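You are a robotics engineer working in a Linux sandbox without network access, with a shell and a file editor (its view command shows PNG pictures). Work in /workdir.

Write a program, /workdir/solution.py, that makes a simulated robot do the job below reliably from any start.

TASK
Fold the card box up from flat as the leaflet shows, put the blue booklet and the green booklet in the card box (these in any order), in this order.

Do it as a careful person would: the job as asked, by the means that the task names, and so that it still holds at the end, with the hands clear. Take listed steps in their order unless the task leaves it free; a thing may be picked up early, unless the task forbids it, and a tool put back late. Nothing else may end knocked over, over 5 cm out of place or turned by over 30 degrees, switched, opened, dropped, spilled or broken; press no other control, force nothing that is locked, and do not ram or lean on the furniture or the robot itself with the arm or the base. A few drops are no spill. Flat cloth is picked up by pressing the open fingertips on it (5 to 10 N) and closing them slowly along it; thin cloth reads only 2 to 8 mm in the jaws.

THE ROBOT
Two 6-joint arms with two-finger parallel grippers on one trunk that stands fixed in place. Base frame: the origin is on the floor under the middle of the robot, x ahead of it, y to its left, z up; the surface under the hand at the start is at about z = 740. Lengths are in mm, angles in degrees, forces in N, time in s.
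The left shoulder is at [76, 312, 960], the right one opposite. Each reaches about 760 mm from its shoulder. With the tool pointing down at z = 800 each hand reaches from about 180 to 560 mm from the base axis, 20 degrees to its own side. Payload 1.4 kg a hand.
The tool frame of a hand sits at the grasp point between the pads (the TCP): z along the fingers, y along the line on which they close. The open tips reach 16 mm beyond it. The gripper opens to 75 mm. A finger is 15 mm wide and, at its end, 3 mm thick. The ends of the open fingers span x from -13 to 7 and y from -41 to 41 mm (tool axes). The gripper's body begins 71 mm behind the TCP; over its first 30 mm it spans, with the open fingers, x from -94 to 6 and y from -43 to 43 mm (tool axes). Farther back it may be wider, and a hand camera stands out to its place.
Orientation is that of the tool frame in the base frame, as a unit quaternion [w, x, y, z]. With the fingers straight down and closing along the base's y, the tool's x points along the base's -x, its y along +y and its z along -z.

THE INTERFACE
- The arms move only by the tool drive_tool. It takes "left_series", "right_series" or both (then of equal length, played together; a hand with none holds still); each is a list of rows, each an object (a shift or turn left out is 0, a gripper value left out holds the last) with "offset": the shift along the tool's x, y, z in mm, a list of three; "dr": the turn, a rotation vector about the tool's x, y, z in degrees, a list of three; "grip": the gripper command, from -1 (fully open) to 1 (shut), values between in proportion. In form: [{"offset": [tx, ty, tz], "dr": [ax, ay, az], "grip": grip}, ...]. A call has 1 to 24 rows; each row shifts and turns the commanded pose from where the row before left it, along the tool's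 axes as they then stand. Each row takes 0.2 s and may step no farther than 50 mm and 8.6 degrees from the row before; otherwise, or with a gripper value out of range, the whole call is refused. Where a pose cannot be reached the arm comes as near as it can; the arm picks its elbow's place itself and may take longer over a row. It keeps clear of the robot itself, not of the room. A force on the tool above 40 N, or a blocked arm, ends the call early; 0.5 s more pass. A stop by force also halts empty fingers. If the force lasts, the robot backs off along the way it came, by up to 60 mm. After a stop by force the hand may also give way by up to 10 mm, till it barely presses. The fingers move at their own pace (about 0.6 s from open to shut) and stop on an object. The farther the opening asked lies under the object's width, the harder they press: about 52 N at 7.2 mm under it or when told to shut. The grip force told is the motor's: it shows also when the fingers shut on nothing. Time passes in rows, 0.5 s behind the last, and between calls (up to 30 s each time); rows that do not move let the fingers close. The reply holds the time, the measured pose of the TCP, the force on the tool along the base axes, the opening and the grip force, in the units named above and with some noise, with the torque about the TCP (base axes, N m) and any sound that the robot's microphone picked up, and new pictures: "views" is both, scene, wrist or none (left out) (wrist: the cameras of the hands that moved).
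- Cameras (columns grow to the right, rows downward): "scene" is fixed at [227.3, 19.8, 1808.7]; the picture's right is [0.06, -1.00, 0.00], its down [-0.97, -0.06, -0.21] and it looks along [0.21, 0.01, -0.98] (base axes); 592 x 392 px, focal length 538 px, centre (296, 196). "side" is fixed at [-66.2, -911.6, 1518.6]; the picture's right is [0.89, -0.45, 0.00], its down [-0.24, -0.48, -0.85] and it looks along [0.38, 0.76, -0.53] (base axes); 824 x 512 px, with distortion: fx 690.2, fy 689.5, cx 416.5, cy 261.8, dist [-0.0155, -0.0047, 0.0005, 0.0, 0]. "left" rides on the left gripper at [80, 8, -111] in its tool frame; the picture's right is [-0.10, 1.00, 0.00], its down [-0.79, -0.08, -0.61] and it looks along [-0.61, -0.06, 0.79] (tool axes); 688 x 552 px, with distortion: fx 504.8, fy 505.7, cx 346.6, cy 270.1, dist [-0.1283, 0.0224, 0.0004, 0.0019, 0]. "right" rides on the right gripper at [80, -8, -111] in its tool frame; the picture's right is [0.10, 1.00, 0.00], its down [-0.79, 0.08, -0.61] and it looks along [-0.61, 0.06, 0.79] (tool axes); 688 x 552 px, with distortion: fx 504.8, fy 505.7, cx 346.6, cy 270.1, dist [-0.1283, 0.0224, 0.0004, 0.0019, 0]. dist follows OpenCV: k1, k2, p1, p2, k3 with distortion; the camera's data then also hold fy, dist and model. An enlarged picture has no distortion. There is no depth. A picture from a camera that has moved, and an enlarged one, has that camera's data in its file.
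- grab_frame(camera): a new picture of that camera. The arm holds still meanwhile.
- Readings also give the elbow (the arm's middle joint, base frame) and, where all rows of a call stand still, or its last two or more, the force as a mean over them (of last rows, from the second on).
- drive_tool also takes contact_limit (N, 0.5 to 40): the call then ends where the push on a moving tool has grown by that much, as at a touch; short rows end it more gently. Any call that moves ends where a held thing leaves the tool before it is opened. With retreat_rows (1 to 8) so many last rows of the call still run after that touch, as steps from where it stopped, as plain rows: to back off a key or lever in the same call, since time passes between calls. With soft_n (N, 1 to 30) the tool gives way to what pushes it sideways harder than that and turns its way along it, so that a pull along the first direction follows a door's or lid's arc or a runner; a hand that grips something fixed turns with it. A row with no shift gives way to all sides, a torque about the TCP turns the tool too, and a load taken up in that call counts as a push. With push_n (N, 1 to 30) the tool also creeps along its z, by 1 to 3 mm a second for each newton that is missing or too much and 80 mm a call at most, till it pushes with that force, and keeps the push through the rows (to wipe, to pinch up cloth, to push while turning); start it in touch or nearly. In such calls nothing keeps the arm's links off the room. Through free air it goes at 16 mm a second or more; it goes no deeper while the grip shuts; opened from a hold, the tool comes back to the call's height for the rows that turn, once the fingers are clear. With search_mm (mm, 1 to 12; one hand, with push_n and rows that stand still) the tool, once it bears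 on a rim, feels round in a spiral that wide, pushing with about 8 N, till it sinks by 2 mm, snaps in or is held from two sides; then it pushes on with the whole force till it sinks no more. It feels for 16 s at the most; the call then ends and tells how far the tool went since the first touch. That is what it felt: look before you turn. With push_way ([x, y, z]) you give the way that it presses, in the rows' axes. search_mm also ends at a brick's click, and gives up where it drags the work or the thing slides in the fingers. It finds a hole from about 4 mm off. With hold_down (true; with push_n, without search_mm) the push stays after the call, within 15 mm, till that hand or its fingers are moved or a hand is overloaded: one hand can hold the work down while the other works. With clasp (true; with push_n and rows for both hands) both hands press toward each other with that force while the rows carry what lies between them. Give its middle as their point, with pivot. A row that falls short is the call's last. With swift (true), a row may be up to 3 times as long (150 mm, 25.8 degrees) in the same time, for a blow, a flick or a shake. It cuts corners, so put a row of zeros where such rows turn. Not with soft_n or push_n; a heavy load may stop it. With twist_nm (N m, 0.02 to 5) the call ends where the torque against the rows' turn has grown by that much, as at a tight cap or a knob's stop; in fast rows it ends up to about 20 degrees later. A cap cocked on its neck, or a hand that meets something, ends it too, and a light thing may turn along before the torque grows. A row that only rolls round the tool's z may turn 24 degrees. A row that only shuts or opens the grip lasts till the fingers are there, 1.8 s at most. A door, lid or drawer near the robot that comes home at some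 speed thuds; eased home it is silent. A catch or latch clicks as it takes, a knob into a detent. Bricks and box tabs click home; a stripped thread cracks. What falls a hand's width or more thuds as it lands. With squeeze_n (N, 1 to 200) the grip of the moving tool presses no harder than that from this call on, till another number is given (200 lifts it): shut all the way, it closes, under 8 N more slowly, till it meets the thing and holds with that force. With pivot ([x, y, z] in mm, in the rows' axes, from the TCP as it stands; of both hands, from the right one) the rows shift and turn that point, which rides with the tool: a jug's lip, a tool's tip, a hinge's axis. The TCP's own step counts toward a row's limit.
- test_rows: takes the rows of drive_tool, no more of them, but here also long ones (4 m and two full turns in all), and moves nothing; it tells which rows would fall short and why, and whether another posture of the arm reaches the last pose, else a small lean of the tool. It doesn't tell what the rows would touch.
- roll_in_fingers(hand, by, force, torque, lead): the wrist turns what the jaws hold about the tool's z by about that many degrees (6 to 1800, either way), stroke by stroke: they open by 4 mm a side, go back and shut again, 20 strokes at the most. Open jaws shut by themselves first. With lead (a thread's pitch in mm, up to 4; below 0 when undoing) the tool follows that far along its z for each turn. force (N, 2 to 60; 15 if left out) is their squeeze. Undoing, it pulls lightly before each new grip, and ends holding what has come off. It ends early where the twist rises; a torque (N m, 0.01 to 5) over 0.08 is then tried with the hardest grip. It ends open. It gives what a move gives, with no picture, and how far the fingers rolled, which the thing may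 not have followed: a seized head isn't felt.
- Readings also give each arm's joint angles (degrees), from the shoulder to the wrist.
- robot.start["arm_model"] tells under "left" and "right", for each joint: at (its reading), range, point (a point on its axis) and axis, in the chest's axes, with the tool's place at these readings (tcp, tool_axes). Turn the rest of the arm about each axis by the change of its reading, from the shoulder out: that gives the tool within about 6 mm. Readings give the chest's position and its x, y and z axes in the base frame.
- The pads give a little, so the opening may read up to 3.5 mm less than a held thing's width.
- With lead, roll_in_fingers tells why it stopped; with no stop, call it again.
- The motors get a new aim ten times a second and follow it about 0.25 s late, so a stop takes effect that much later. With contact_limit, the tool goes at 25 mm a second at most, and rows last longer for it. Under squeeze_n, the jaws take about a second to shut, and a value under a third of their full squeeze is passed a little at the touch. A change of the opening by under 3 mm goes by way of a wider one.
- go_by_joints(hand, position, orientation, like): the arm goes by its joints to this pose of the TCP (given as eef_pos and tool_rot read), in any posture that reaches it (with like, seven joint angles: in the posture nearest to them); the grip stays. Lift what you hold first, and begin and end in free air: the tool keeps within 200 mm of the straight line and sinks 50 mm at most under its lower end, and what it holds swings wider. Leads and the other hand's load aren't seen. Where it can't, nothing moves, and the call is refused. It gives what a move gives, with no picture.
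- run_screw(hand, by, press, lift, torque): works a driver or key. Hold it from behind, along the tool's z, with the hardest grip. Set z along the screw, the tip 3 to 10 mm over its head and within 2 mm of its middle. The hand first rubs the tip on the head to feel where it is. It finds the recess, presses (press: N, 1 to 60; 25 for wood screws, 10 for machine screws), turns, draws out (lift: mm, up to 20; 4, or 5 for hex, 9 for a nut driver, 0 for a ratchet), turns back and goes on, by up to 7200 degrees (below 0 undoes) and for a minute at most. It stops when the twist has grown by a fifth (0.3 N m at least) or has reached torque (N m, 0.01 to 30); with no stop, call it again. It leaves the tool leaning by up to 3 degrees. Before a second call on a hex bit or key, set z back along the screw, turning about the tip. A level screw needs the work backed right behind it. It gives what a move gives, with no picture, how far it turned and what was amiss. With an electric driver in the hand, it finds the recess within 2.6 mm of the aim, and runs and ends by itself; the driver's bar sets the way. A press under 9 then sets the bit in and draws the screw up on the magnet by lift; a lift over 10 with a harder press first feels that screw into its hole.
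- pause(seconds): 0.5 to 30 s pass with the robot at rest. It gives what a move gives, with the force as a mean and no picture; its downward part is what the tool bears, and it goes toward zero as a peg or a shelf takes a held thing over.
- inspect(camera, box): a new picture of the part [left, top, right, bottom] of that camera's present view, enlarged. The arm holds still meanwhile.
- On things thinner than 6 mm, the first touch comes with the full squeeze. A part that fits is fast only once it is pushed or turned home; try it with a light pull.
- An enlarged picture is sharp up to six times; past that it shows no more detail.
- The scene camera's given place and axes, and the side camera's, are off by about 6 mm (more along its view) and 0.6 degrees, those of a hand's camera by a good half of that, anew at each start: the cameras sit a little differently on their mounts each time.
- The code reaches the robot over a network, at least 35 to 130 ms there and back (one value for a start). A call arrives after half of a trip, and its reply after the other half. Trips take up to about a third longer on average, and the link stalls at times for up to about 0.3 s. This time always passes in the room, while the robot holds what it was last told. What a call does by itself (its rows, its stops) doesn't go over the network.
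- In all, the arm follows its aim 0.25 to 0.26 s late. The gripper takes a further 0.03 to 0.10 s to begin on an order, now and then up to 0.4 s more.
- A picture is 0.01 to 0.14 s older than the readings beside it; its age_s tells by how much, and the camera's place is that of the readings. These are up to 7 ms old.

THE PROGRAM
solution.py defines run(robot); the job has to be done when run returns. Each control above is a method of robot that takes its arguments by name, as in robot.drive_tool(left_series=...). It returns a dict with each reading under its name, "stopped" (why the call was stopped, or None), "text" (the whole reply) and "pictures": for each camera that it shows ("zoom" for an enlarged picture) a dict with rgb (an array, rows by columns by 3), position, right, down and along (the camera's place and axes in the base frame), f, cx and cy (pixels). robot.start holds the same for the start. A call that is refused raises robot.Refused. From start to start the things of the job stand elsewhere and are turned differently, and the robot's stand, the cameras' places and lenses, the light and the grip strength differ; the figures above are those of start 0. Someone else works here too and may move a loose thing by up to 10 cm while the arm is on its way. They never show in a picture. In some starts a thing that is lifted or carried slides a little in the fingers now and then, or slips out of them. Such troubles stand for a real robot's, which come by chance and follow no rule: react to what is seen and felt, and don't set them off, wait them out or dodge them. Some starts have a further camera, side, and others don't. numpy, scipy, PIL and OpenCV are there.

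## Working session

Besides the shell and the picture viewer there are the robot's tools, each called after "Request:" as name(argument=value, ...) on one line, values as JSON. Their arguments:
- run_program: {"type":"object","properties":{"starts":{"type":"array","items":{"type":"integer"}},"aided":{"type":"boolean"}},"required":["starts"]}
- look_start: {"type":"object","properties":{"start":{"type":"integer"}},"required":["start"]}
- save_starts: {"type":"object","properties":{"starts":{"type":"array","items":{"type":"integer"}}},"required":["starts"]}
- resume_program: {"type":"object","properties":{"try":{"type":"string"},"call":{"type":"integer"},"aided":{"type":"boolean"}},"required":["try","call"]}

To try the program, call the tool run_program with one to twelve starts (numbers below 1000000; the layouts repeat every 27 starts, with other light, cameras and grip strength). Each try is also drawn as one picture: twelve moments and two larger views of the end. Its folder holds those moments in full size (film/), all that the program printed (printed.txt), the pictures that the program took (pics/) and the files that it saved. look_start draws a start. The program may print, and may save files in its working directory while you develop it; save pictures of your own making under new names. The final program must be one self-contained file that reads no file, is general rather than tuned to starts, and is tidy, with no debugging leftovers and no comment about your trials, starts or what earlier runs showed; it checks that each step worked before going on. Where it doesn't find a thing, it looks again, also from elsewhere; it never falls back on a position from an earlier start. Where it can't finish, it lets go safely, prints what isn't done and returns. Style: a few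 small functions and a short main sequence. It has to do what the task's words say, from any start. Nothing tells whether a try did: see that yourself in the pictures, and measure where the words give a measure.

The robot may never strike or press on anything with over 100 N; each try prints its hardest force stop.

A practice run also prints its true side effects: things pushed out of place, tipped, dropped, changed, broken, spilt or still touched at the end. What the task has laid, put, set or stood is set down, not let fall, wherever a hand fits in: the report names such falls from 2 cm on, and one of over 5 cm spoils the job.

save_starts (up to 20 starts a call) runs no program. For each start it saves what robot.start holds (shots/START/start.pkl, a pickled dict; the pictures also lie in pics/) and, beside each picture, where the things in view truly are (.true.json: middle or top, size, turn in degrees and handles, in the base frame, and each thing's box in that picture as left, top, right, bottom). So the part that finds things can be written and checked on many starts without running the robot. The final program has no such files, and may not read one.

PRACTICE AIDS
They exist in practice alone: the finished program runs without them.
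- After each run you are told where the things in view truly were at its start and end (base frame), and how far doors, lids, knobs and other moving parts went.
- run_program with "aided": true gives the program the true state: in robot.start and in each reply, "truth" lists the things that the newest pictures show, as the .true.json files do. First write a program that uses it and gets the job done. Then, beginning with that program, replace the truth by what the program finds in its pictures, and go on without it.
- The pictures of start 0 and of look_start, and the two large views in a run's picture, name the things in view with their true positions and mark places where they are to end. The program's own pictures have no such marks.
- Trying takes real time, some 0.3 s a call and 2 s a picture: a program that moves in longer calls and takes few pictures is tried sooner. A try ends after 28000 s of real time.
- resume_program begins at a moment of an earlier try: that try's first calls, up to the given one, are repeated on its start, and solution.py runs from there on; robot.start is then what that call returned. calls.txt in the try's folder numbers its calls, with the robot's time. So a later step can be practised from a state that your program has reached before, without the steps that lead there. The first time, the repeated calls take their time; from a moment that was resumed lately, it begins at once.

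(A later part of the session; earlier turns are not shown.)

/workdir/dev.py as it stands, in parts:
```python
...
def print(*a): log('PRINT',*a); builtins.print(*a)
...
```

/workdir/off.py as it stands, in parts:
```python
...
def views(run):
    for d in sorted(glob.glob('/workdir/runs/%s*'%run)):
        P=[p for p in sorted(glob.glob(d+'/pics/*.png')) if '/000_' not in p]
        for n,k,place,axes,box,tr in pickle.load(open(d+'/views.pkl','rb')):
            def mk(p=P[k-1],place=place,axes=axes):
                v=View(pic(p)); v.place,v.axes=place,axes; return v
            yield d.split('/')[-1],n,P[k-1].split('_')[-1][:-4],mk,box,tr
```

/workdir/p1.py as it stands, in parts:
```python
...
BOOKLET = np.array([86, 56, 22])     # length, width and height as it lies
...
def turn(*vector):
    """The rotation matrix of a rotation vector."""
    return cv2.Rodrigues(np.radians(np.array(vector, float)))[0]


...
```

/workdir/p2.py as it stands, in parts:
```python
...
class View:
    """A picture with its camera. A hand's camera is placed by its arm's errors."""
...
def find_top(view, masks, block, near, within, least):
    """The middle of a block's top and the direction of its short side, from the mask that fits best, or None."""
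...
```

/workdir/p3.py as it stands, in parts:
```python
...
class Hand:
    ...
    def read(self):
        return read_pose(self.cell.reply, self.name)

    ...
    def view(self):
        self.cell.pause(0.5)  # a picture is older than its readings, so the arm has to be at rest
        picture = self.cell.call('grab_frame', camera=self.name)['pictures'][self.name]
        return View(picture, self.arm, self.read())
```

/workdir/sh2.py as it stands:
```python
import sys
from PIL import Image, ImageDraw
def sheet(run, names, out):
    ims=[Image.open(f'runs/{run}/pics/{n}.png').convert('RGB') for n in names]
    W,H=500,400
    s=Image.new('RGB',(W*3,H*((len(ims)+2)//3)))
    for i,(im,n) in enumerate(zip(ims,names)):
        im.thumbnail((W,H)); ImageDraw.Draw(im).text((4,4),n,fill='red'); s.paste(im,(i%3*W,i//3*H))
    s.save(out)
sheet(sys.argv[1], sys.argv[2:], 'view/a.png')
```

Request:
run_program(starts=[8115,8116,8117,8118,8119,8120], aided=false)

```text
start 8115: the program ran to its end; ended at 387 s after 253 calls; force stops 0; side effects: none; picture: runs/099_start8115/film.png
truly, at the start (base frame, mm): card box middle [467.0, 28.0, 753.0], turned -91.0 degrees; blue booklet middle [495.0, 316.0, 763.0], turned 145.0 degrees; card box inside top [471.0, 28.0, 755.0], turned -91.0 degrees; green booklet middle [373.0, -258.0, 763.0], turned 65.0 degrees; card box left inner wall middle [470.0, 200.0, 753.0], turned to 0.0 degrees (shut 90.0, open 0.0); card box left front ear middle [385.0, 147.0, 753.0], turned to 0.0 degrees (shut 90.0, open 0.0); card box right inner wall middle [463.0, -143.0, 753.0], turned to 0.0 degrees (shut 90.0, open 0.0); card box left wall top middle [470.0, 173.0, 753.0], turned to 0.0 degrees (shut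 90.0, open 0.0); card box right front ear middle [380.0, -87.0, 753.0], turned to 0.0 degrees (shut 90.0, open 0.0)
truly, at the end (base frame, mm): card box middle [398.0, 33.0, 753.0], turned -91.0 degrees; blue booklet middle [399.0, 71.0, 766.0], turned 89.0 degrees; card box inside top [402.0, 33.0, 755.0], turned -91.0 degrees; green booklet middle [400.0, -2.0, 766.0], turned 89.0 degrees; card box left wall top middle [399.0, 123.0, 802.0], turned to 80.9 degrees (shut 90.0, open 0.0); card box left front ear middle [364.0, 124.0, 776.0], turned to 89.5 degrees (shut 90.0, open 0.0); card box left outer wall middle [399.0, 127.0, 778.0], turned to 89.5 degrees (shut 90.0, open 0.0); card box left inner wall middle [399.0, 120.0, 779.0], turned to 98.2 degrees (shut 90.0, open 0.0); blue paste cloth middle [632.0, -620.0, 767.0], its own corners [[693.0, -620.0, 755.0], [652.0, -696.0, 746.0], [701.0, -654.0, 746.0], [592.0, -529.0, 741.0]], 20% lying open; card box left back ear middle [434.0, 123.0, 777.0], turned to 89.5 degrees (shut 90.0, open 0.0)
truly, parts that move: card box left inner wall turns from 90 (shut) to 0 (open) degrees: 0 at the start, 0 to 109.4 on the way, 98.2 at the end; card box left front ear turns from 90 (shut) to 0 (open) degrees: 0 at the start, 0 to 161.5 on the way, 89.5 at the end; card box right inner wall turns from 90 (shut) to 0 (open) degrees: 0 at the start, 0 to 110.3 on the way, 98.1 at the end; card box left wall top turns from 90 (shut) to 0 (open) degrees: 0 at the start, 0 to 99.4 on the way, 80.9 at the end; card box right front ear turns from 90 (shut) to 0 (open) degrees: 0 at the start, 0 to 158.7 on the way, 89.5 at the end; card box left outer wall turns from 90 (shut) to 0 (open) degrees: 0 at the start, 0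 to 90.6 on the way, 89.5 at the end; card box right wall top turns from 90 (shut) to 0 (open) degrees: 0 at the start, 0 to 99.8 on the way, 80.9 at the end; card box right outer wall turns from 90 (shut) to 0 (open) degrees: 0 at the start, 0 to 90.6 on the way, 89.5 at the end

start 8116: the program ran to its end; ended at 394 s after 253 calls; force stops 0; side effects: none; picture: runs/099_start8116/film.png
truly, at the start (base frame, mm): card box middle [412.0, 23.0, 753.0], turned -90.0 degrees; blue booklet middle [378.0, 390.0, 759.0], turned -132.0 degrees; card box inside top [416.0, 23.0, 755.0], turned -90.0 degrees; green booklet middle [461.0, -337.0, 760.0], turned 13.0 degrees; card box right front ear middle [328.0, -94.0, 753.0], turned to 0.0 degrees (shut 90.0, open 0.0); card box right wall top middle [412.0, -122.0, 753.0], turned to 0.0 degrees (shut 90.0, open 0.0); card box right outer wall middle [412.0, -95.0, 753.0], turned to 0.0 degrees (shut 90.0, open 0.0); card box right inner wall middle [412.0, -149.0, 753.0], turned to 0.0 degrees (shut 90.0, open 0.0); card box front wall middle [326.0, 23.0, 753.0], turned to -0.0 degrees (shut 90.0, open 0.0); card box left front ear middle [328.0, 140.0, 753.0], turned to 0.0 degrees (shut 90.0, open 0.0); blue work board middle [402.0, 23.0, 746.0], turned -90.0 degrees; card box right back ear middle [496.0, -94.0, 753.0], turned to 0.0 degrees (shut 90.0, open 0.0); card box left wall top middle [412.0, 168.0, 753.0], turned to 0.0 degrees (shut 90.0, open 0.0); card box left inner wall middle [412.0, 195.0, 753.0], turned to 0.0 degrees (shut 90.0, open 0.0); card box left outer wall middle [412.0, 141.0, 753.0], turned to 0.0 degrees (shut 90.0, open 0.0); card box back wall middle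 [498.0, 23.0, 753.0], turned to -0.0 degrees (shut 90.0, open 0.0)
truly, at the end (base frame, mm): card box middle [383.0, 17.0, 753.0], turned -89.0 degrees; blue booklet middle [386.0, 55.0, 766.0], turned -90.0 degrees; card box inside top [387.0, 17.0, 755.0], turned -89.0 degrees; green booklet middle [387.0, -18.0, 766.0], turned 92.0 degrees; blue paste cloth middle [582.0, -620.0, 767.0], its own corners [[644.0, -620.0, 755.0], [602.0, -696.0, 746.0], [651.0, -654.0, 746.0], [542.0, -529.0, 741.0]], 20% lying open; card box left wall top middle [382.0, 108.0, 802.0], turned to 79.7 degrees (shut 90.0, open 0.0); card box left front ear middle [347.0, 107.0, 776.0], turned to 89.5 degrees (shut 90.0, open 0.0); card box left outer wall middle [381.0, 111.0, 778.0], turned to 89.5 degrees (shut 90.0, open 0.0); card box left inner wall middle [382.0, 104.0, 779.0], turned to 99.3 degrees (shut 90.0, open 0.0)
truly, parts that move: card box right front ear turns from 90 (shut) to 0 (open) degrees: 0 at the start, 0 to 158.8 on the way, 89.5 at the end; card box right wall top turns from 90 (shut) to 0 (open) degrees: 0 at the start, 0 to 100 on the way, 80.1 at the end; card box right outer wall turns from 90 (shut) to 0 (open) degrees: 0 at the start, 0 to 90.6 on the way, 89.5 at the end; card box right inner wall turns from 90 (shut) to 0 (open) degrees: 0 at the start, 0 to 110.8 on the way, 98.9 at the end; card box front wall turns from 90 (shut) to 0 (open) degrees: -0 at the start, -0 to 93.8 on the way, 89.9 at the end; card box left front ear turns from 90 (shut) to 0 (open) degrees: 0 at the start, 0 to 157.2 on the way, 89.5 at the end; card box right back ear turns from 90 (shut) to 0 (open) degrees: 0 at the start, -36.1 to 159.1 on the way, 89.5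 at the end; card box left wall top turns from 90 (shut) to 0 (open) degrees: 0 at the start, 0 to 98.9 on the way, 79.7 at the end

start 8117: the program ran to its end; ended at 387 s after 252 calls; force stops 0; side effects: none; picture: runs/099_start8117/film.png
truly, at the start (base frame, mm): card box middle [367.0, 65.0, 753.0], turned -91.0 degrees; blue booklet middle [442.0, 369.0, 763.0], turned 94.0 degrees; card box inside top [371.0, 64.0, 755.0], turned -91.0 degrees; green booklet middle [431.0, -265.0, 763.0], turned -131.0 degrees; card box right front ear middle [280.0, -51.0, 753.0], turned to 0.0 degrees (shut 90.0, open 0.0); card box right outer wall middle [365.0, -53.0, 753.0], turned to 0.0 degrees (shut 90.0, open 0.0); card box right wall top middle [364.0, -80.0, 753.0], turned to 0.0 degrees (shut 90.0, open 0.0); card box right inner wall middle [364.0, -107.0, 753.0], turned to 0.0 degrees (shut 90.0, open 0.0); card box front wall middle [281.0, 66.0, 753.0], turned to 0.0 degrees (shut 90.0, open 0.0); blue work board middle [357.0, 65.0, 746.0], turned -91.0 degrees; card box left inner wall middle [369.0, 236.0, 753.0], turned to 0.0 degrees (shut 90.0, open 0.0); card box left wall top middle [369.0, 209.0, 753.0], turned to 0.0 degrees (shut 90.0, open 0.0); card box left front ear middle [284.0, 183.0, 753.0], turned to 0.0 degrees (shut 90.0, open 0.0); card box right back ear middle [449.0, -54.0, 753.0], turned to 0.0 degrees (shut 90.0, open 0.0); card box left outer wall middle [369.0, 182.0, 753.0], turned to 0.0 degrees (shut 90.0, open 0.0); card box left back ear middle [453.0, 180.0, 753.0], turned to 0.0 degrees (shut 90.0, open 0.0)
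truly, at the end (base frame, mm): card box middle [389.0, 68.0, 753.0], turned -90.0 degrees; blue booklet middle [393.0, 103.0, 766.0], turned 90.0 degrees; card box inside top [393.0, 68.0, 755.0], turned -90.0 degrees; green booklet middle [392.0, 31.0, 766.0], turned -90.0 degrees; blue paste cloth middle [532.0, -570.0, 767.0], its own corners [[594.0, -570.0, 755.0], [552.0, -646.0, 746.0], [601.0, -604.0, 746.0], [492.0, -479.0, 741.0]], 20% lying open; card box left wall top middle [389.0, 158.0, 802.0], turned to 80.4 degrees (shut 90.0, open 0.0); card box left front ear middle [354.0, 158.0, 776.0], turned to 89.5 degrees (shut 90.0, open 0.0); card box left outer wall middle [389.0, 161.0, 778.0], turned to 89.5 degrees (shut 90.0, open 0.0); card box left inner wall middle [389.0, 154.0, 779.0], turned to 98.6 degrees (shut 90.0, open 0.0); card box left back ear middle [424.0, 158.0, 777.0], turned to 89.5 degrees (shut 90.0, open 0.0); rag tray middle [637.0, -582.0, 747.0], turned -90.0 degrees
truly, parts that move: card box right front ear turns from 90 (shut) to 0 (open) degrees: 0 at the start, 0 to 158.3 on the way, 89.5 at the end; card box right outer wall turns from 90 (shut) to 0 (open) degrees: 0 at the start, 0 to 90.6 on the way, 89.5 at the end; card box right wall top turns from 90 (shut) to 0 (open) degrees: 0 at the start, 0 to 99.9 on the way, 80.8 at the end; card box right inner wall turns from 90 (shut) to 0 (open) degrees: 0 at the start, 0 to 108.5 on the way, 98.2 at the end; card box front wall turns from 90 (shut) to 0 (open) degrees: 0 at the start, 0 to 95.5 on the way, 89.8 at the end; card box left inner wall turns from 90 (shut) to 0 (open) degrees: 0 at the start, 0 to 105.7 on the way, 98.6 at the end; card box left wall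 top turns from 90 (shut) to 0 (open) degrees: 0 at the start, 0 to 98.7 on the way, 80.4 at the end; card box left front ear turns from 90 (shut) to 0 (open) degrees: 0 at the start, 0 to 157.4 on the way, 89.5 at the end

start 8118: the program ran to its end; ended at 378 s after 253 calls; force stops 0; side effects: none; picture: runs/099_start8118/film.png
truly, at the start (base frame, mm): card box middle [421.0, -13.0, 753.0], turned -90.0 degrees; blue booklet middle [460.0, 257.0, 763.0], turned -30.0 degrees; card box inside top [425.0, -13.0, 755.0], turned -90.0 degrees; green booklet middle [320.0, -280.0, 763.0], turned 20.0 degrees; card box right front ear middle [338.0, -130.0, 753.0], turned to 0.0 degrees (shut 90.0, open 0.0); card box right inner wall middle [422.0, -184.0, 753.0], turned to 0.0 degrees (shut 90.0, open 0.0); card box right wall top middle [422.0, -157.0, 753.0], turned to 0.0 degrees (shut 90.0, open 0.0); card box right outer wall middle [422.0, -130.0, 753.0], turned to 0.0 degrees (shut 90.0, open 0.0); card box right back ear middle [506.0, -129.0, 753.0], turned to 0.0 degrees (shut 90.0, open 0.0); card box front wall middle [336.0, -13.0, 753.0], turned to 0.0 degrees (shut 90.0, open 0.0); blue work board middle [411.0, -13.0, 746.0], turned -90.0 degrees; card box back wall middle [507.0, -12.0, 753.0], turned to 0.0 degrees (shut 90.0, open 0.0); card box left front ear middle [336.0, 104.0, 753.0], turned to 0.0 degrees (shut 90.0, open 0.0); card box left outer wall middle [421.0, 105.0, 753.0], turned to 0.0 degrees (shut 90.0, open 0.0); card box left wall top middle [421.0, 132.0, 753.0], turned to 0.0 degrees (shut 90.0, open 0.0); card box left back ear middle [505.0, 105.0, 753.0], turned to 0.0 degrees (shut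 90.0, open 0.0)
truly, at the end (base frame, mm): card box middle [406.0, -11.0, 753.0], turned -90.0 degrees; blue booklet middle [406.0, 27.0, 766.0], turned -90.0 degrees; card box inside top [410.0, -11.0, 755.0], turned -90.0 degrees; green booklet middle [410.0, -49.0, 766.0], turned 90.0 degrees; blue paste cloth middle [582.0, -620.0, 767.0], its own corners [[643.0, -620.0, 755.0], [602.0, -696.0, 746.0], [651.0, -654.0, 746.0], [542.0, -529.0, 741.0]], 20% lying open; card box right wall top middle [406.0, -101.0, 802.0], turned to 81.1 degrees (shut 90.0, open 0.0); card box right front ear middle [372.0, -101.0, 777.0], turned to 89.5 degrees (shut 90.0, open 0.0); card box right outer wall middle [406.0, -105.0, 778.0], turned to 89.4 degrees (shut 90.0, open 0.0); card box right inner wall middle [406.0, -97.0, 779.0], turned to 97.9 degrees (shut 90.0, open 0.0)
truly, parts that move: card box right front ear turns from 90 (shut) to 0 (open) degrees: 0 at the start, 0 to 159.7 on the way, 89.5 at the end; card box right inner wall turns from 90 (shut) to 0 (open) degrees: 0 at the start, 0 to 106.7 on the way, 97.9 at the end; card box right wall top turns from 90 (shut) to 0 (open) degrees: 0 at the start, 0 to 99.5 on the way, 81.1 at the end; card box right outer wall turns from 90 (shut) to 0 (open) degrees: 0 at the start, 0 to 90.6 on the way, 89.4 at the end; card box right back ear turns from 90 (shut) to 0 (open) degrees: 0 at the start, -14 to 159.9 on the way, 89.5 at the end; card box front wall turns from 90 (shut) to 0 (open) degrees: 0 at the start, 0 to 92.4 on the way, 89.3 at the end; card box back wall turns from 90 (shut) to 0 (open) degrees: 0 at the start, 0 to 143.2 on the way, 86.1 at the end; card box left front ear turns from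 90 (shut) to 0 (open) degrees: 0 at the start, 0 to 162 on the way, 89.5 at the end

start 8119: the program ran to its end; ended at 363 s after 259 calls; force stops 0; side effects: none; picture: runs/099_start8119/film.png
truly, at the start (base frame, mm): card box middle [512.0, 23.0, 753.0], turned -90.0 degrees; blue booklet middle [438.0, 331.0, 763.0], turned -152.0 degrees; card box inside top [516.0, 23.0, 755.0], turned -90.0 degrees; green booklet middle [561.0, -334.0, 759.0], turned -96.0 degrees; card box left front ear middle [428.0, 140.0, 753.0], turned to 0.0 degrees (shut 90.0, open 0.0); card box front wall middle [426.0, 23.0, 753.0], turned to -0.0 degrees (shut 90.0, open 0.0); card box left outer wall middle [512.0, 140.0, 753.0], turned to 0.0 degrees (shut 90.0, open 0.0); card box left wall top middle [512.0, 168.0, 753.0], turned to 0.0 degrees (shut 90.0, open 0.0); card box left inner wall middle [512.0, 195.0, 753.0], turned to 0.0 degrees (shut 90.0, open 0.0); blue work board middle [502.0, 23.0, 746.0], turned -90.0 degrees; card box right front ear middle [428.0, -94.0, 753.0], turned to 0.0 degrees (shut 90.0, open 0.0); card box left back ear middle [596.0, 140.0, 753.0], turned to 0.0 degrees (shut 90.0, open 0.0); card box right outer wall middle [512.0, -95.0, 753.0], turned to 0.0 degrees (shut 90.0, open 0.0); card box back wall middle [598.0, 23.0, 753.0], turned to -0.0 degrees (shut 90.0, open 0.0); card box right wall top middle [512.0, -122.0, 753.0], turned to 0.0 degrees (shut 90.0, open 0.0); card box right inner wall middle [512.0, -149.0, 753.0], turned to 0.0 degrees (shut 90.0, open 0.0)
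truly, at the end (base frame, mm): card box middle [442.0, 18.0, 753.0], turned -90.0 degrees; blue booklet middle [438.0, 331.0, 763.0], turned -152.0 degrees; card box inside top [446.0, 18.0, 755.0], turned -90.0 degrees; green booklet middle [561.0, -336.0, 759.0], turned -94.0 degrees; card box left front ear middle [407.0, 108.0, 777.0], turned to 89.5 degrees (shut 90.0, open 0.0); card box left wall top middle [442.0, 108.0, 802.0], turned to 81.1 degrees (shut 90.0, open 0.0); card box left outer wall middle [442.0, 111.0, 778.0], turned to 89.4 degrees (shut 90.0, open 0.0)
truly, parts that move: card box left front ear turns from 90 (shut) to 0 (open) degrees: 0 at the start, 0 to 158.1 on the way, 89.5 at the end; card box front wall turns from 90 (shut) to 0 (open) degrees: -0 at the start, -0 to 92.8 on the way, 89.5 at the end; card box left outer wall turns from 90 (shut) to 0 (open) degrees: 0 at the start, 0 to 90.6 on the way, 89.4 at the end; card box left wall top turns from 90 (shut) to 0 (open) degrees: 0 at the start, 0 to 99.3 on the way, 81.1 at the end; card box left inner wall turns from 90 (shut) to 0 (open) degrees: 0 at the start, 0 to 109 on the way, 97.9 at the end; card box right front ear turns from 90 (shut) to 0 (open) degrees: 0 at the start, 0 to 156.1 on the way, 89.5 at the end; card box left back ear turns from 90 (shut) to 0 (open) degrees: 0 at the start, -13.9 to 159.6 on the way, 89.5 at the end; card box right outer wall turns from 90 (shut) to 0 (open) degrees: 0 at the start, 0 to 90.6 on the way, 89.5 at the end
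Trying to put the blue booklet in: the blue booklet is not where it was
Trying to put the blue booklet in: the blue booklet is not where it was
Trying to put the blue booklet in: the blue booklet is not where it was
Trying to put the blue booklet in: the blue booklet is not where it was
Trying to put the blue booklet in: the blue booklet is not where it was
Trying to put the blue booklet in: the blue booklet is not where it was
Not done: put the blue booklet in, put the green booklet in

start 8120: the program ran to its end; ended at 378 s after 252 calls; force stops 0; side effects: none; picture: runs/099_start8120/film.png
truly, at the start (base frame, mm): card box middle [412.0, -15.0, 753.0], turned -90.0 degrees; blue booklet middle [372.0, 312.0, 763.0], turned 129.0 degrees; card box inside top [416.0, -15.0, 755.0], turned -90.0 degrees; green booklet middle [468.0, -320.0, 763.0], turned 126.0 degrees; card box left front ear middle [329.0, 102.0, 753.0], turned to 0.0 degrees (shut 90.0, open 0.0); card box front wall middle [327.0, -15.0, 753.0], turned to 0.0 degrees (shut 90.0, open 0.0); card box left outer wall middle [413.0, 102.0, 753.0], turned to 0.0 degrees (shut 90.0, open 0.0); card box left wall top middle [413.0, 130.0, 753.0], turned to 0.0 degrees (shut 90.0, open 0.0); card box left inner wall middle [414.0, 157.0, 753.0], turned to 0.0 degrees (shut 90.0, open 0.0); blue work board middle [402.0, -15.0, 746.0], turned -90.0 degrees; card box right front ear middle [327.0, -131.0, 753.0], turned to 0.0 degrees (shut 90.0, open 0.0); card box left back ear middle [498.0, 101.0, 753.0], turned to 0.0 degrees (shut 90.0, open 0.0); card box back wall middle [498.0, -16.0, 753.0], turned to 0.0 degrees (shut 90.0, open 0.0); card box right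 outer wall middle [412.0, -133.0, 753.0], turned to 0.0 degrees (shut 90.0, open 0.0); card box right inner wall middle [411.0, -187.0, 753.0], turned to 0.0 degrees (shut 90.0, open 0.0); card box right wall top middle [411.0, -160.0, 753.0], turned to 0.0 degrees (shut 90.0, open 0.0)
truly, at the end (base frame, mm): card box middle [391.0, -26.0, 753.0], turned -90.0 degrees; blue booklet middle [393.0, 11.0, 766.0], turned 90.0 degrees; card box inside top [395.0, -26.0, 755.0], turned -90.0 degrees; green booklet middle [395.0, -63.0, 766.0], turned 90.0 degrees; blue paste cloth middle [582.0, -620.0, 767.0], its own corners [[643.0, -620.0, 755.0], [602.0, -696.0, 746.0], [651.0, -654.0, 746.0], [542.0, -529.0, 741.0]], 20% lying open; card box right wall top middle [392.0, -116.0, 802.0], turned to 80.4 degrees (shut 90.0, open 0.0); card box right front ear middle [357.0, -116.0, 777.0], turned to 89.5 degrees (shut 90.0, open 0.0); card box right outer wall middle [392.0, -119.0, 778.0], turned to 89.5 degrees (shut 90.0, open 0.0); card box right inner wall middle [392.0, -112.0, 779.0], turned to 98.6 degrees (shut 90.0, open 0.0); card box right back ear middle [427.0, -116.0, 777.0], turned to 89.5 degrees (shut 90.0, open 0.0)
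truly, parts that move: card box left front ear turns from 90 (shut) to 0 (open) degrees: 0 at the start, 0 to 155.8 on the way, 89.5 at the end; card box front wall turns from 90 (shut) to 0 (open) degrees: 0 at the start, 0 to 93.9 on the way, 88.8 at the end; card box left outer wall turns from 90 (shut) to 0 (open) degrees: 0 at the start, 0 to 90.6 on the way, 89.5 at the end; card box left wall top turns from 90 (shut) to 0 (open) degrees: 0 at the start, 0 to 99.5 on the way, 80.6 at the end; card box left inner wall turns from 90 (shut) to 0 (open) degrees: 0 at the start, 0 to 110.9 on the way, 98.5 at the end; card box right front ear turns from 90 (shut) to 0 (open) degrees: 0 at the start, 0 to 157.1 on the way, 89.5 at the end; card box left back ear turns from 90 (shut) to 0 (open) degrees: 0 at the start, -19.9 to 153.6 on the way, 89.5 at the end; card box back wall turns from 90 (shut) to 0 (open) degrees: 0 at the start, 0 to 145.5 on the way, 88.2 at the end
```

```bash
cd /workdir && md5sum solution.py && ls runs/099_start8119/pics | grep png | tail -24 | tr '\n' ' '; sed -n '175,290p' p2.py
```

```text
b331a56945174a528199001e0ffa18b1  solution.py
210_right.png 248_scene.png 249_scene.png 253_left.png 255_scene.png 256_scene.png 257_scene.png 261_left.png 263_scene.png 264_scene.png 265_scene.png 269_left.png 271_scene.png 272_scene.png 273_scene.png 277_left.png 279_scene.png 280_scene.png 281_scene.png 285_left.png 287_scene.png 288_scene.png 289_scene.png 293_left.png     outline = Silhouette(view, box, int(reach * scale))
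    outline.keep(slice(None, None, max(1, len(outline.flat) // 200)))
    grid = np.arange(-reach, reach + 1, 4)
    shifts = np.stack(np.meshgrid(grid, grid, 0), -1).reshape(-1, 1, 3)
    pixels, step = view.project(outline.points(box) + shifts), (1 + 3.5 * scale) * outline.normal
    score = (sample(view.card, pixels - step, 0) * sample(view.board, pixels + step, 0)).sum(1)
    x, y, _ = shifts[(score - 0.01 * np.linalg.norm(shifts[:, 0], axis=1)).argmax(), 0]
    return {**box, 'x': box['x'] + x, 'y': box['y'] + y}


def fit_box(view, box, spread, reach):
    """Fit the box's values named in spread to a view. Also gives the number of points that agree."""
    box = slide_box(view, box, reach)
    names, scale = list(spread), np.array(list(spread.values()), float)
    first, values = np.array([box.get(n, 0) for n in names], float), np.zeros(len(names))
    state = lambda v: {**box, **dict(zip(names, first + v * scale))}
    for width in np.array([10, 7.5, 5, 3, 1]) * max(0.8, view.pixels_per_mm(box)) + 1.5:
        outline = Silhouette(view, state(values)).match(width)
        if len(outline.flat) < 20:
            return box, 0
        values = robust_fit(lambda v: outline.misses(state(v)) / max(1.5, width / 3), values)
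    return state(values), int((abs(outline.misses(state(values))) < 1.5).sum())


def robust_fit(misses, values):
    """Least squares that tolerates stray misses; the values are expected to be about 0 +- 1."""
    weight = 1
    for _ in range(3):
        values = least_squares(lambda v: np.r_[misses(v) * weight, v], values, method='lm', max_nfev=60).x
        weight = 1 / np.sqrt(1 + (2 * misses(values)) ** 2)
    return values


def fit_arm(arm, views, box, touches=()):
    """Find the arm's errors from its views of the flat blank (the last is new) and its touches on it.

    Gives the least number of points that agree in a view.
    """
    def place_cameras(values):
        for view in views:
            view.set_error(values * arm.ERROR_SPREAD)

    def misses(values, outlines, noise):
        place_cameras(values)
        poses = [arm.true_pose(joints, values * arm.ERROR_SPREAD) for joints in touches]
        heights = np.repeat([(place + rot @ TIP)[2] - BOARD_Z - 2 * MID for place, rot in poses], 60) / 4
        return np.concatenate([outline.misses(box) / noise for outline in outlines] + [heights])

    def fit(yaw, reach):
        values = arm.error / arm.ERROR_SPREAD
        place_cameras(values)
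        seen = slide_box(views[-1], {**box, 'yaw': box['yaw'] + yaw}, reach)
        for width in (24, 16, 10, 6, 3):
            outlines = [Silhouette(view, box).match(min(width, 6)) for view in views[:-1]]
            outlines.append(Silhouette(views[-1], seen).match(width))
            values, seen = robust_fit(lambda v: misses(v, outlines, max(2, width / 3)), values), box
            place_cameras(values)
        return min((abs(outline.misses(box)) < 2).sum() for outline in outlines), values

    fits = [fit(0, 32)] if len(views) > 1 else [fit(yaw, 100) for yaw in (0, -4, 4, -8, 8)]
    agreeing, values = max(fits, key=lambda fit: fit[0])
    arm.error = values * arm.ERROR_SPREAD
    return agreeing


def find_top(view, masks, block, near, within, least):
    """The middle of a block's top and the direction of its short side, from the mask that fits best, or None."""
    gap = np.ones((int(4 * view.picture['f'] / np.linalg.norm(view.place - near)) * 2 + 1,) * 2, np.uint8)
    best, z = None, BOARD_Z + block[2]
    for mask in masks:
        mask = cv2.morphologyEx(np.uint8(mask), cv2.MORPH_OPEN, np.ones((3, 3)))
        mask = cv2.morphologyEx(mask, cv2.MORPH_CLOSE, gap)
        for contour in cv2.findContours(mask, cv2.RETR_EXTERNAL, cv2.CHAIN_APPROX_SIMPLE)[0]:
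            if cv2.contourArea(contour) < 200:
                continue
            points = view.on_level(contour, z)[:, :2].astype(np.float32)
            middle, size, yaw = cv2.minAreaRect(points)
            area = 0.7 * cv2.contourArea(cv2.convexHull(points)) + 0.3 * cv2.contourArea(points)  # stitches notch it
            misfit = abs(np.sort(size) - block[1::-1]).sum() + 100 * (1 - area / np.prod(size))
            if misfit < least and np.linalg.norm(middle - near[:2]) < within:
                best, least = (np.array([*middle, z]), yaw + 90 * (size[0] > size[1])), misfit
    return best


def find_cover(view, colour, near, within):
    """The top of a booklet that lies flat."""
    red, green, blue = np.moveaxis(view.rgb, -1, 0) / view.light
    vivid = blue - 1.6 * green + 0.6 * red if colour == 'blue' else green - np.maximum(red, blue)
    masks = [(vivid > level) & (view.light > 25) for level in np.arange(0.01, 0.13, 0.01)]
    return find_top(view, masks, BOOKLET, near, within, 30)


def find_pages(view, near):
    """The top of a booklet that stands on its long edge: a pale stripe of pages."""
    return find_top(view, [view.rgb.min(2) > level for level in range(70, 250, 10)], PAGES, near, 190, 16)


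def measure_hinge(view, box, hinge, angles):
    """The angle, among these, at which the free edges of the hinge's panel fall on edges in the picture."""
    panel = next(i for i, (_, hinges) in enumerate(PANELS) if hinges and hinges[0][0] == hinge)
    _, axis, at = PANELS[panel][1][0]
    flat = SAMPLES[panel].reshape(-1, 2, 3)
    flat, shade = flat[abs(flat[:, 0, axis] - at) > 8].reshape(-1, 3), np.log(view.light)

    def strength(angle):
        pixel, normal = with_normals(view.project(folded({**box, hinge: angle}, panel, flat)))
        line = sample(shade, pixel[:, None] + normal[:, None] * np.arange(-5, 6)[:, None])
        return np.log(0.03 + abs(line[:, 3:] - line[:, :-3]).max(1) * (line.min(1) > 0)).mean()

    return max(angles, key=strength)
```

```bash
cd /workdir && python3 sh2.py 099_start8119 249_scene 253_left 261_left && ls *.py | tr '\n' ' '
```

```text
dev.py dry.py ed.py ends.py fit0.py geo.py idk.py kin.py lib0.py off.py p1.py p2.py p3.py p4.py rect.py res.py sh2.py sheet.py solution.py st.py state.py t1.py t10.py t11.py t12.py t13.py t14.py t15.py t16.py t17.py t18.py t2.py t3.py t4.py t5.py t6.py t7.py t8.py t9.py 76:- v70: find_cover uses hull area
```

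View /workdir/view/a.png

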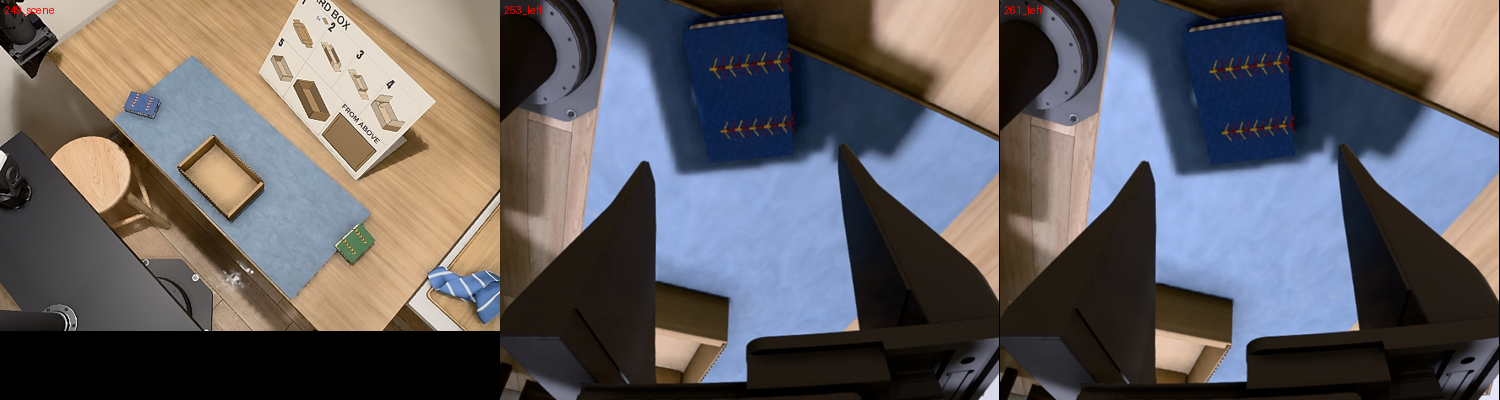

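View /workdir/runs/099_start8119/pics/253_left.png

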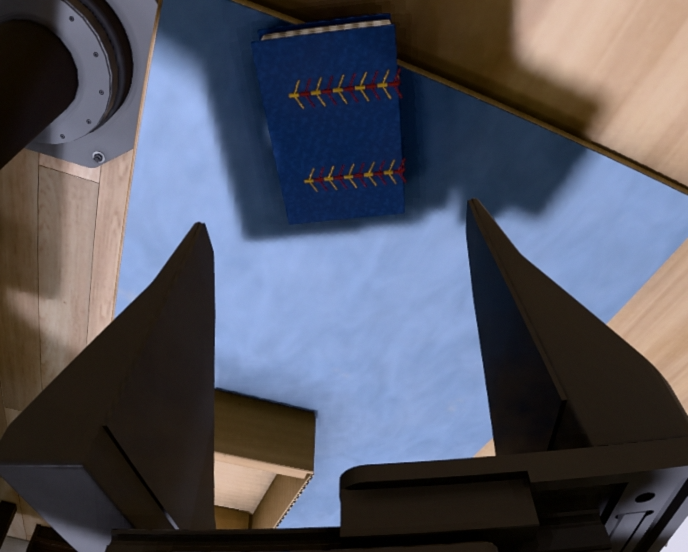

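```bash
cd /workdir && cat t14.py | head -50; cat > t19.py <<'E'
import json, sys
from PIL import Image
exec(open('p1.py').read()+open('p2.py').read())
def load(run,name):
    p=json.load(open(f'runs/{run}/pics/{name}.json')); p['rgb']=np.array(Image.open(f'runs/{run}/pics/{name}.png').convert('RGB')); return p
p=load('099_start8119','253_left'); print({k:v for k,v in p.items() if k!='rgb'})
v=View(p); r,g,b=np.moveaxis(v.rgb,-1,0)/v.light; vivid=b-1.6*g+0.6*r
for n,(x,y) in dict(cover=(330,130),cover2=(340,205),shadowL=(240,150),shadowR=(480,150),nearR=(415,130),board=(350,330),finger=(510,330)).items(): print(n,v.rgb[y-4:y+4,x-4:x+4].mean((0,1)),vivid[y-4:y+4,x-4:x+4].mean(),vivid[y-4:y+4,x-4:x+4].std())
Image.fromarray(np.uint8(np.clip(vivid*800,0,255))).save('view/b.png')
E
python3 t19.py
```

```text
exec(open('/workdir/t13.py').read().split("if __name__")[0])
for name,h,arm,box,out in sets(sys.argv[1]):
    if '12' in name and h=='left': del out[0]
    res=[]
    for k in (0,2,3,4):
        arm.error=np.zeros(15); v=View(out[k][0],arm,out[k][1]); t=time.time(); res.append(int(_fa(arm,[v],box)))
    arm.error=np.zeros(15); vs=[]; seq=[]
    for k in (2,4,3,1,0):
        vs.append(View(out[k][0],arm,out[k][1])); seq.append(int(_fa(arm,vs,box)))
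    print(name,h[0],res,seq,arm.error[:8],'%.1fs'%(time.time()-t),flush=True)
{'position': [403.8, 420.8, 976.6], 'right': [0.9339, 0.3564, 0.0279], 'down': [0.2511, -0.7094, 0.6586], 'along': [0.2545, -0.608, -0.752], 'f': 504.8, 'cx': 346.6, 'cy': 270.1, 'fy': 505.7, 'dist': [-0.1283, 0.0224, 0.0004, 0.0019, 0], 'model': 'radial', 'age_s': 0.032}
cover [11.081562 31.06173  68.17258 ] 0.20881847 0.0031484026
cover2 [14.114678 33.229706 70.95968 ] 0.20472118 0.0038718556
shadowL [41.833828 57.461452 82.76305 ] 0.08294189 0.0033631343
shadowR [37.953438 51.95939  73.58974 ] 0.07625033 0.0029157265
nearR [ 5.072601 18.707273 39.791233] 0.17724457 0.019637136
board [138.9478  164.20172 213.52582] 0.064878836 0.0011521872
finger [13.277113 17.58975  26.299177] 0.09106843 0.0050278446
```

View /workdir/view/b.png

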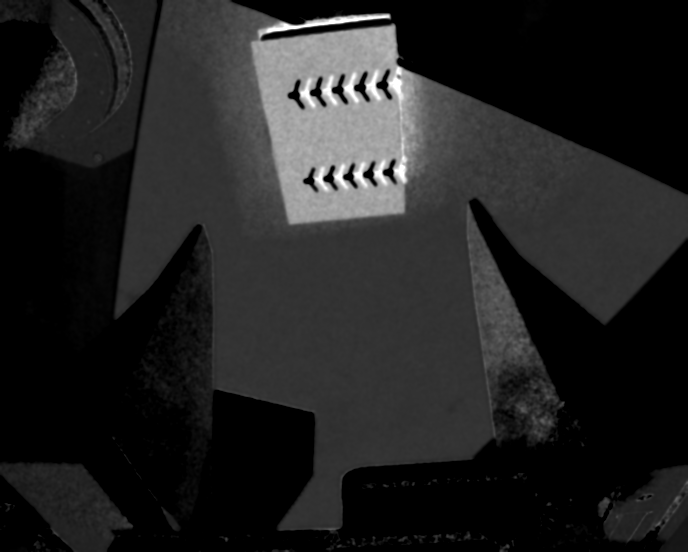

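```bash
cd /workdir && for t in t15 t16 t17 t18; do echo "## $t"; head -30 $t.py | cut -c1-220; done; ls runs/*/views.pkl | wc -l; ls shots | wc -l; nproc
```

```text
## t15
exec(open('/workdir/off.py').read())
src=open('/workdir/p2.py').read(); a=src.index('def find_cover'); b=src.index('def measure_hinge')
exec(src[a:b].replace("            if misfit < least","            if misfit<70: print('  %.2f'%level,np.array(middle),np.array(size),round(misfit),round(100*(1 - cv2.contourArea(points) / np.prod(size))))\n            i
for f in sys.argv[2:]:
    p=glob.glob('/workdir/runs/*%s/pics/%s*.png'%tuple(f.split(':')))[-1]; v=View(pic(p)); print(p,v.rgb.shape,v.picture['f'],v.place); print(find_cover(v,sys.argv[1],np.array([400,30,752.]),520))
## t16
exec(open('/workdir/off.py').read())
import json
def cands(view, colour, near, within):
    red, green, blue = np.moveaxis(view.rgb, -1, 0) / view.light
    vivid = blue - 1.6 * green + 0.6 * red if colour == 'blue' else green - np.maximum(red, blue)
    gap = np.ones((int(4 * view.picture['f'] / np.linalg.norm(view.place - near)) * 2 + 1,) * 2, np.uint8); out=[]
    for level in np.arange(0.01, 0.13, 0.01):
        mask = cv2.morphologyEx(np.uint8((vivid > level) & (view.light > 25)), cv2.MORPH_OPEN, np.ones((3, 3)))
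        mask = cv2.morphologyEx(mask, cv2.MORPH_CLOSE, gap)
        for contour in cv2.findContours(mask, cv2.RETR_EXTERNAL, cv2.CHAIN_APPROX_SIMPLE)[0]:
            if cv2.contourArea(contour) < 300: continue
            points = view.on_level(contour, BOARD_Z + BOOKLET[2])[:, :2].astype(np.float32)
            middle, size, yaw = cv2.minAreaRect(points); A=np.prod(size)
            if np.linalg.norm(middle - near[:2]) < within:
                out.append((middle,yaw + 90 * (size[0] > size[1]),abs(np.sort(size) - BOOKLET[1::-1]).sum(),1-cv2.contourArea(points)/A,1-cv2.contourArea(cv2.convexHull(points))/A))
    return out
D=[]
for n in range(40):
    S=pickle.load(open('/workdir/shots/%d/start.pkl'%n,'rb')); v=View(S['pictures']['scene']); T=json.load(open(glob.glob('/workdir/shots/%d/pics/*scene.true.json'%n)[0]))
    T={t['name']:t for t in (T if isinstance(T,list) else T.get('things') or T.get('truth'))}
    for col in ('blue','green'):
        t=T.get(col+' booklet'); D.append(('shot%d'%n,col,'scene',t and np.array(t['centre'][:2]),t and t['yaw'],cands(v,col,np.array([420,20,752.]),520)))
for run,n,cam,mk,box,t in views('06[4-8]'):
    if isinstance(box,tuple) and t:
        st=pickle.loads(pickle.load(open('/workdir/runs/%s/hist.pkl'%run,'rb'))[n-1]); c0,y0,m0,my0=st[-1]; p=turn(0,0,my0-y0)@(np.array(t['centre'])-c0)+m0
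        D.append(('%s:%d'%(run,n),box[0],cam,p[:2],t['yaw']+my0-y0,cands(mk(),*box)))
pickle.dump(D,open('/tmp/covers.pkl','wb'))
## t17
import pickle,numpy as np
D=pickle.load(open('/tmp/covers.pkl','rb'))
for nm,f in (('old',lambda c:c[2]+100*c[3]),('hull',lambda c:c[2]+100*c[4]),('mix',lambda c:c[2]+70*c[4]+30*c[3])):
  for kind in ('shot','scene','wrist'):
    good=[];bad=[];err=[];ye=[];miss=[]
    for name,col,cam,p,yaw,cs in D:
        k='shot' if name.startswith('shot') else 'scene' if cam=='scene' else 'wrist'
        if k!=kind: continue
        ok=[c for c in cs if p is not None and np.linalg.norm(c[0]-p)<35]; no=[c for c in cs if not any(c is o for o in ok)]
        if no: bad.append(min(map(f,no)))
        if ok:
            b=min(ok,key=f); good.append(f(b))
            if f(b)<30: err.append(np.linalg.norm(b[0]-p)); ye.append(abs((yaw-b[1]+90)%180-90))
            else: miss.append((name,col[0],round(f(b))))
        elif p is not None: miss.append((name,col[0],None))
    print(nm,kind,len(good),'score pct',np.percentile(good,[50,90]).round(),'err',np.percentile(err,[50,90,100]).round(1),'yaw',np.percentile(ye,[50,90,100]).round(1),'false',np.sort(bad)[:4].round(),'miss',len(miss),mis
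## t18
import sys, glob, json, re, numpy as np
from PIL import Image
src=open('solution.py').read().replace("best, least = (np.array([*middle, z]), yaw + 90 * (size[0] > size[1])), misfit","best, least = (np.array([*middle, z]), yaw + 90 * (size[0] > size[1]), round(misfit,1), np.sort(siz
exec(src)
def load(f):
    c=json.load(open(f[:-3]+'json')); c['rgb']=np.array(Image.open(f).convert('RGB')); return View(c)
def one(f):
    v=load(f); near=np.array([400,30,752.])
    return f, find_pages(v,near), find_cover(v,'blue',near,520), find_cover(v,'green',near,520)
if __name__=='__main__':
    from multiprocessing import Pool
    fs=[]
    for r in sorted(sum([glob.glob(f'runs/{p}*') for p in sys.argv[1:]], [])):
        s=[f for f in sorted(glob.glob(r+'/pics/*_scene.png')) if int(f.split('/')[-1][:3])>200]
        fs+=s[-1:] if r[5:8] in('081','082','083') else s[::2]
    print(len(fs))
    for f,p,b,g in Pool(4).map(one,fs):
        if p: print(f[5:].replace('pics/','')[:-10], p[0][:2].round(), round(p[1]), p[2:], '| covers', b and b[2], g and g[2])
51
40
2
```

```bash
cd /workdir && cat off.py | cut -c1-240; cat > t20.py <<'E'
exec(open('/workdir/off.py').read())
import json
from multiprocessing import Pool
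items=[]
for pat in ('06[4-8]','07[0-9]','089'):
  for run,n,cam,mk,box,t in views(pat):
    if isinstance(box,tuple) and t and t['tilt']<15:
        H=pickle.load(open('/workdir/runs/%s/hist.pkl'%run,'rb'))
        if n-1 not in H: continue
        st=pickle.loads(H[n-1]); c0,y0,m0,my0=st[-1]; p=turn(0,0,my0-y0)@(np.array(t['centre'])-c0)+m0
        v=mk(); items.append(('%s:%d'%(run,n),cam,v.picture,v.place,v.axes,box,p[:2],t['yaw']+my0-y0))
print(len(items),sum(i[1]=='scene' for i in items))
pickle.dump(items,open('/tmp/items.pkl','wb'))
E
python3 t20.py
```

```text
import os,sys,glob; os.chdir('/tmp')
for f in ('p1','p2','p3','p4','dev'): exec(open('/workdir/%s.py'%f).read())
import builtins; print=builtins.print; log=lambda *a:None
def state(run,call):
    class R: start={}
    return restore(R,pickle.load(open(glob.glob('/workdir/runs/%s*/hist.pkl'%run)[0],'rb'))[call])
def pic(path):
    import json; c=json.load(open(path.replace('.png','.json'))); c['rgb']=cv2.imread(path)[:,:,::-1].copy(); return c
def views(run):
    for d in sorted(glob.glob('/workdir/runs/%s*'%run)):
        P=[p for p in sorted(glob.glob(d+'/pics/*.png')) if '/000_' not in p]
        for n,k,place,axes,box,tr in pickle.load(open(d+'/views.pkl','rb')):
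            def mk(p=P[k-1],place=place,axes=axes):
                v=View(pic(p)); v.place,v.axes=place,axes; return v
            yield d.split('/')[-1],n,P[k-1].split('_')[-1][:-4],mk,box,trTraceback (most recent call last):
  File "/workdir/t20.py", line 6, in <module>
    for run,n,cam,mk,box,t in views(pat):
                              ~~~~~^^^^^
  File "<string>", line 12, in views
FileNotFoundError: [Errno 2] No such file or directory: '/workdir/runs/075_start1006/views.pkl'
```

```bash
cd /workdir && sed -i "s/    for d in sorted(glob.glob('\/workdir\/runs\/%s\*'%run)):/    for d in [d for d in sorted(glob.glob('\/workdir\/runs\/%s*'%run)) if os.path.exists(d+'\/views.pkl')]:/" off.py && sed -i "s/for pat in ('06\[4-8\]','07\[0-9\]','089')/for pat in ('06[4-8]','089')/" t20.py && python3 t20.py
cat > t21.py <<'E'
import pickle,sys,time
exec(open('/workdir/p1.py').read()+open('/workdir/p2.py').read())
from multiprocessing import Pool
cv2.setNumThreads(1)
items=pickle.load(open('/tmp/items.pkl','rb'))
def raw(view,colour):
    red, green, blue = np.moveaxis(view.rgb, -1, 0)
    return blue - 1.6 * green + 0.6 * red if colour == 'blue' else green - np.maximum(red, blue)
def A(v,c,near,w): x=raw(v,c)/v.light; return find_top(v,[(x>l)&(v.light>25) for l in np.arange(0.01,0.13,0.01)],BOOKLET,near,w,30)
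def B(v,c,near,w): x=raw(v,c)/v.light; return find_top(v,[(x>l)&(v.light>25) for l in np.arange(-0.02,0.26,0.01)],BOOKLET,near,w,30)
def D(v,c,near,w): x=raw(v,c)/(v.light+60); return find_top(v,[(x>l) for l in np.arange(-0.01,0.2,0.01)],BOOKLET,near,w,30)
def E(v,c,near,w):
    x=raw(v,c); return find_top(v,[(x/(v.light+k)>l)&(v.light>25) for k in (0,80) for l in np.arange(0.0,0.22,0.01)],BOOKLET,near,w,30)
V=dict(A=A,B=B,D=D,E=E)
def one(i):
    name,cam,pic,place,axes,box,p,yaw=items[i]; out=[]; rng=np.random.default_rng(i)
    for k in range(3):
        q=dict(pic); x=pic['rgb']/255.
        if k:
            x=x**rng.uniform(0.8,1.3); m=x.mean(2,keepdims=True); x=m+(x-m)*rng.uniform(0.75,1.3); x=x*rng.uniform(0.92,1.08,3)*rng.uniform(0.8,1.15)
        q['rgb']=np.uint8(np.clip(x*255,0,255)); v=View(q); v.place,v.axes=place,axes
        for n,f in V.items():
            r=f(v,*box); out.append((name,'scene' if cam=='scene' else 'wrist',box[0],k>0,n,r and np.linalg.norm(r[0][:2]-p),r and abs((yaw-r[1]+90)%180-90)))
    return out
if __name__=='__main__':
    R=sum(Pool(2).map(one,range(len(items))),[]); pickle.dump(R,open('/tmp/R.pkl','wb'))
    for cam in ('scene','wrist'):
      for col in ('blue','green'):
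        for cast in (False,True):
          for n in V:
            S=[r for r in R if r[1:5]==(cam,col,cast,n)]; ok=[r for r in S if r[5] is not None]
            print(cam,col,cast,n,len(S),'miss',len(S)-len(ok),'err',np.percentile([r[5] for r in ok],[50,90,100]).round(1),'yaw',np.percentile([r[6] for r in ok],[50,90,100]).round(1))
E
time timeout 560 python3 t21.py
```

```text
128 64
scene blue False A 35 miss 0 err [2.  5.7 7. ] yaw [0.6 1.7 3.8]
scene blue False B 35 miss 0 err [2.  5.7 7. ] yaw [0.6 1.7 3.8]
scene blue False D 35 miss 0 err [1.8 5.8 6.4] yaw [0.5 1.4 3.8]
scene blue False E 35 miss 0 err [2.  6.  6.9] yaw [0.6 1.7 3.8]
scene blue True A 70 miss 3 err [1.9 6.2 7. ] yaw [0.4 1.8 4.5]
scene blue True B 70 miss 0 err [2.  6.1 7. ] yaw [0.4 1.7 4.5]
scene blue True D 70 miss 0 err [1.9 6.2 7. ] yaw [0.4 1.5 4.4]
scene blue True E 70 miss 0 err [1.8 6.  7. ] yaw [0.4 2.  4.5]
scene green False A 29 miss 0 err [2.1 7.5 8.6] yaw [0.5 1.8 4. ]
scene green False B 29 miss 0 err [2.1 7.5 8.6] yaw [0.5 1.8 4. ]
scene green False D 29 miss 0 err [ 2.3  6.9 10.5] yaw [0.5 1.6 2.2]
scene green False E 29 miss 0 err [2.1 7.5 8.6] yaw [0.5 1.8 4. ]
scene green True A 58 miss 0 err [2.4 7.2 9. ] yaw [0.5 1.1 2.2]
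scene green True B 58 miss 0 err [2.3 7.2 9. ] yaw [0.5 1.1 2.2]
scene green True D 58 miss 0 err [2.3 7.  9.1] yaw [0.5 1.4 2.3]
scene green True E 58 miss 0 err [2.3 7.  9. ] yaw [0.5 1.6 2.2]
wrist blue False A 35 miss 0 err [ 5.1 17.3 19.3] yaw [0.6 1.  1.4]
wrist blue False B 35 miss 0 err [ 5.1 17.3 19.3] yaw [0.5 1.  1.4]
wrist blue False D 35 miss 0 err [ 5.  17.3 19.2] yaw [0.4 0.8 1.1]
wrist blue False E 35 miss 0 err [ 4.9 17.3 19.3] yaw [0.4 0.9 1.3]
wrist blue True A 70 miss 0 err [ 5.3 17.1 19.2] yaw [0.5 1.2 1.5]
wrist blue True B 70 miss 0 err [ 5.  17.3 19.2] yaw [0.5 1.  1.9]
wrist blue True D 70 miss 0 err [ 4.9 17.3 19.3] yaw [0.3 0.9 1.4]
wrist blue True E 70 miss 0 err [ 4.8 17.2 19.2] yaw [0.5 0.9 1.3]
wrist green False A 29 miss 0 err [5.  7.4 8.5] yaw [0.3 0.7 1.2]
wrist green False B 29 miss 0 err [5.  7.4 8.5] yaw [0.3 0.8 1.2]
wrist green False D 29 miss 0 err [5.1 7.5 8.6] yaw [0.3 0.7 1.2]
wrist green False E 29 miss 0 err [5.1 7.6 8.7] yaw [0.3 0.8 1.2]
wrist green True A 58 miss 0 err [5.  7.5 8.5] yaw [0.3 0.8 1.3]
wrist green True B 58 miss 0 err [5.  7.5 8.5] yaw [0.3 0.8 1.1]
wrist green True D 58 miss 0 err [5.1 7.7 8.9] yaw [0.3 0.9 1.1]
wrist green True E 58 miss 0 err [5.1 7.7 8.9] yaw [0.3 0.8 1.1]
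real	0m13.970s
user	0m26.099s
sys	0m1.151s
```

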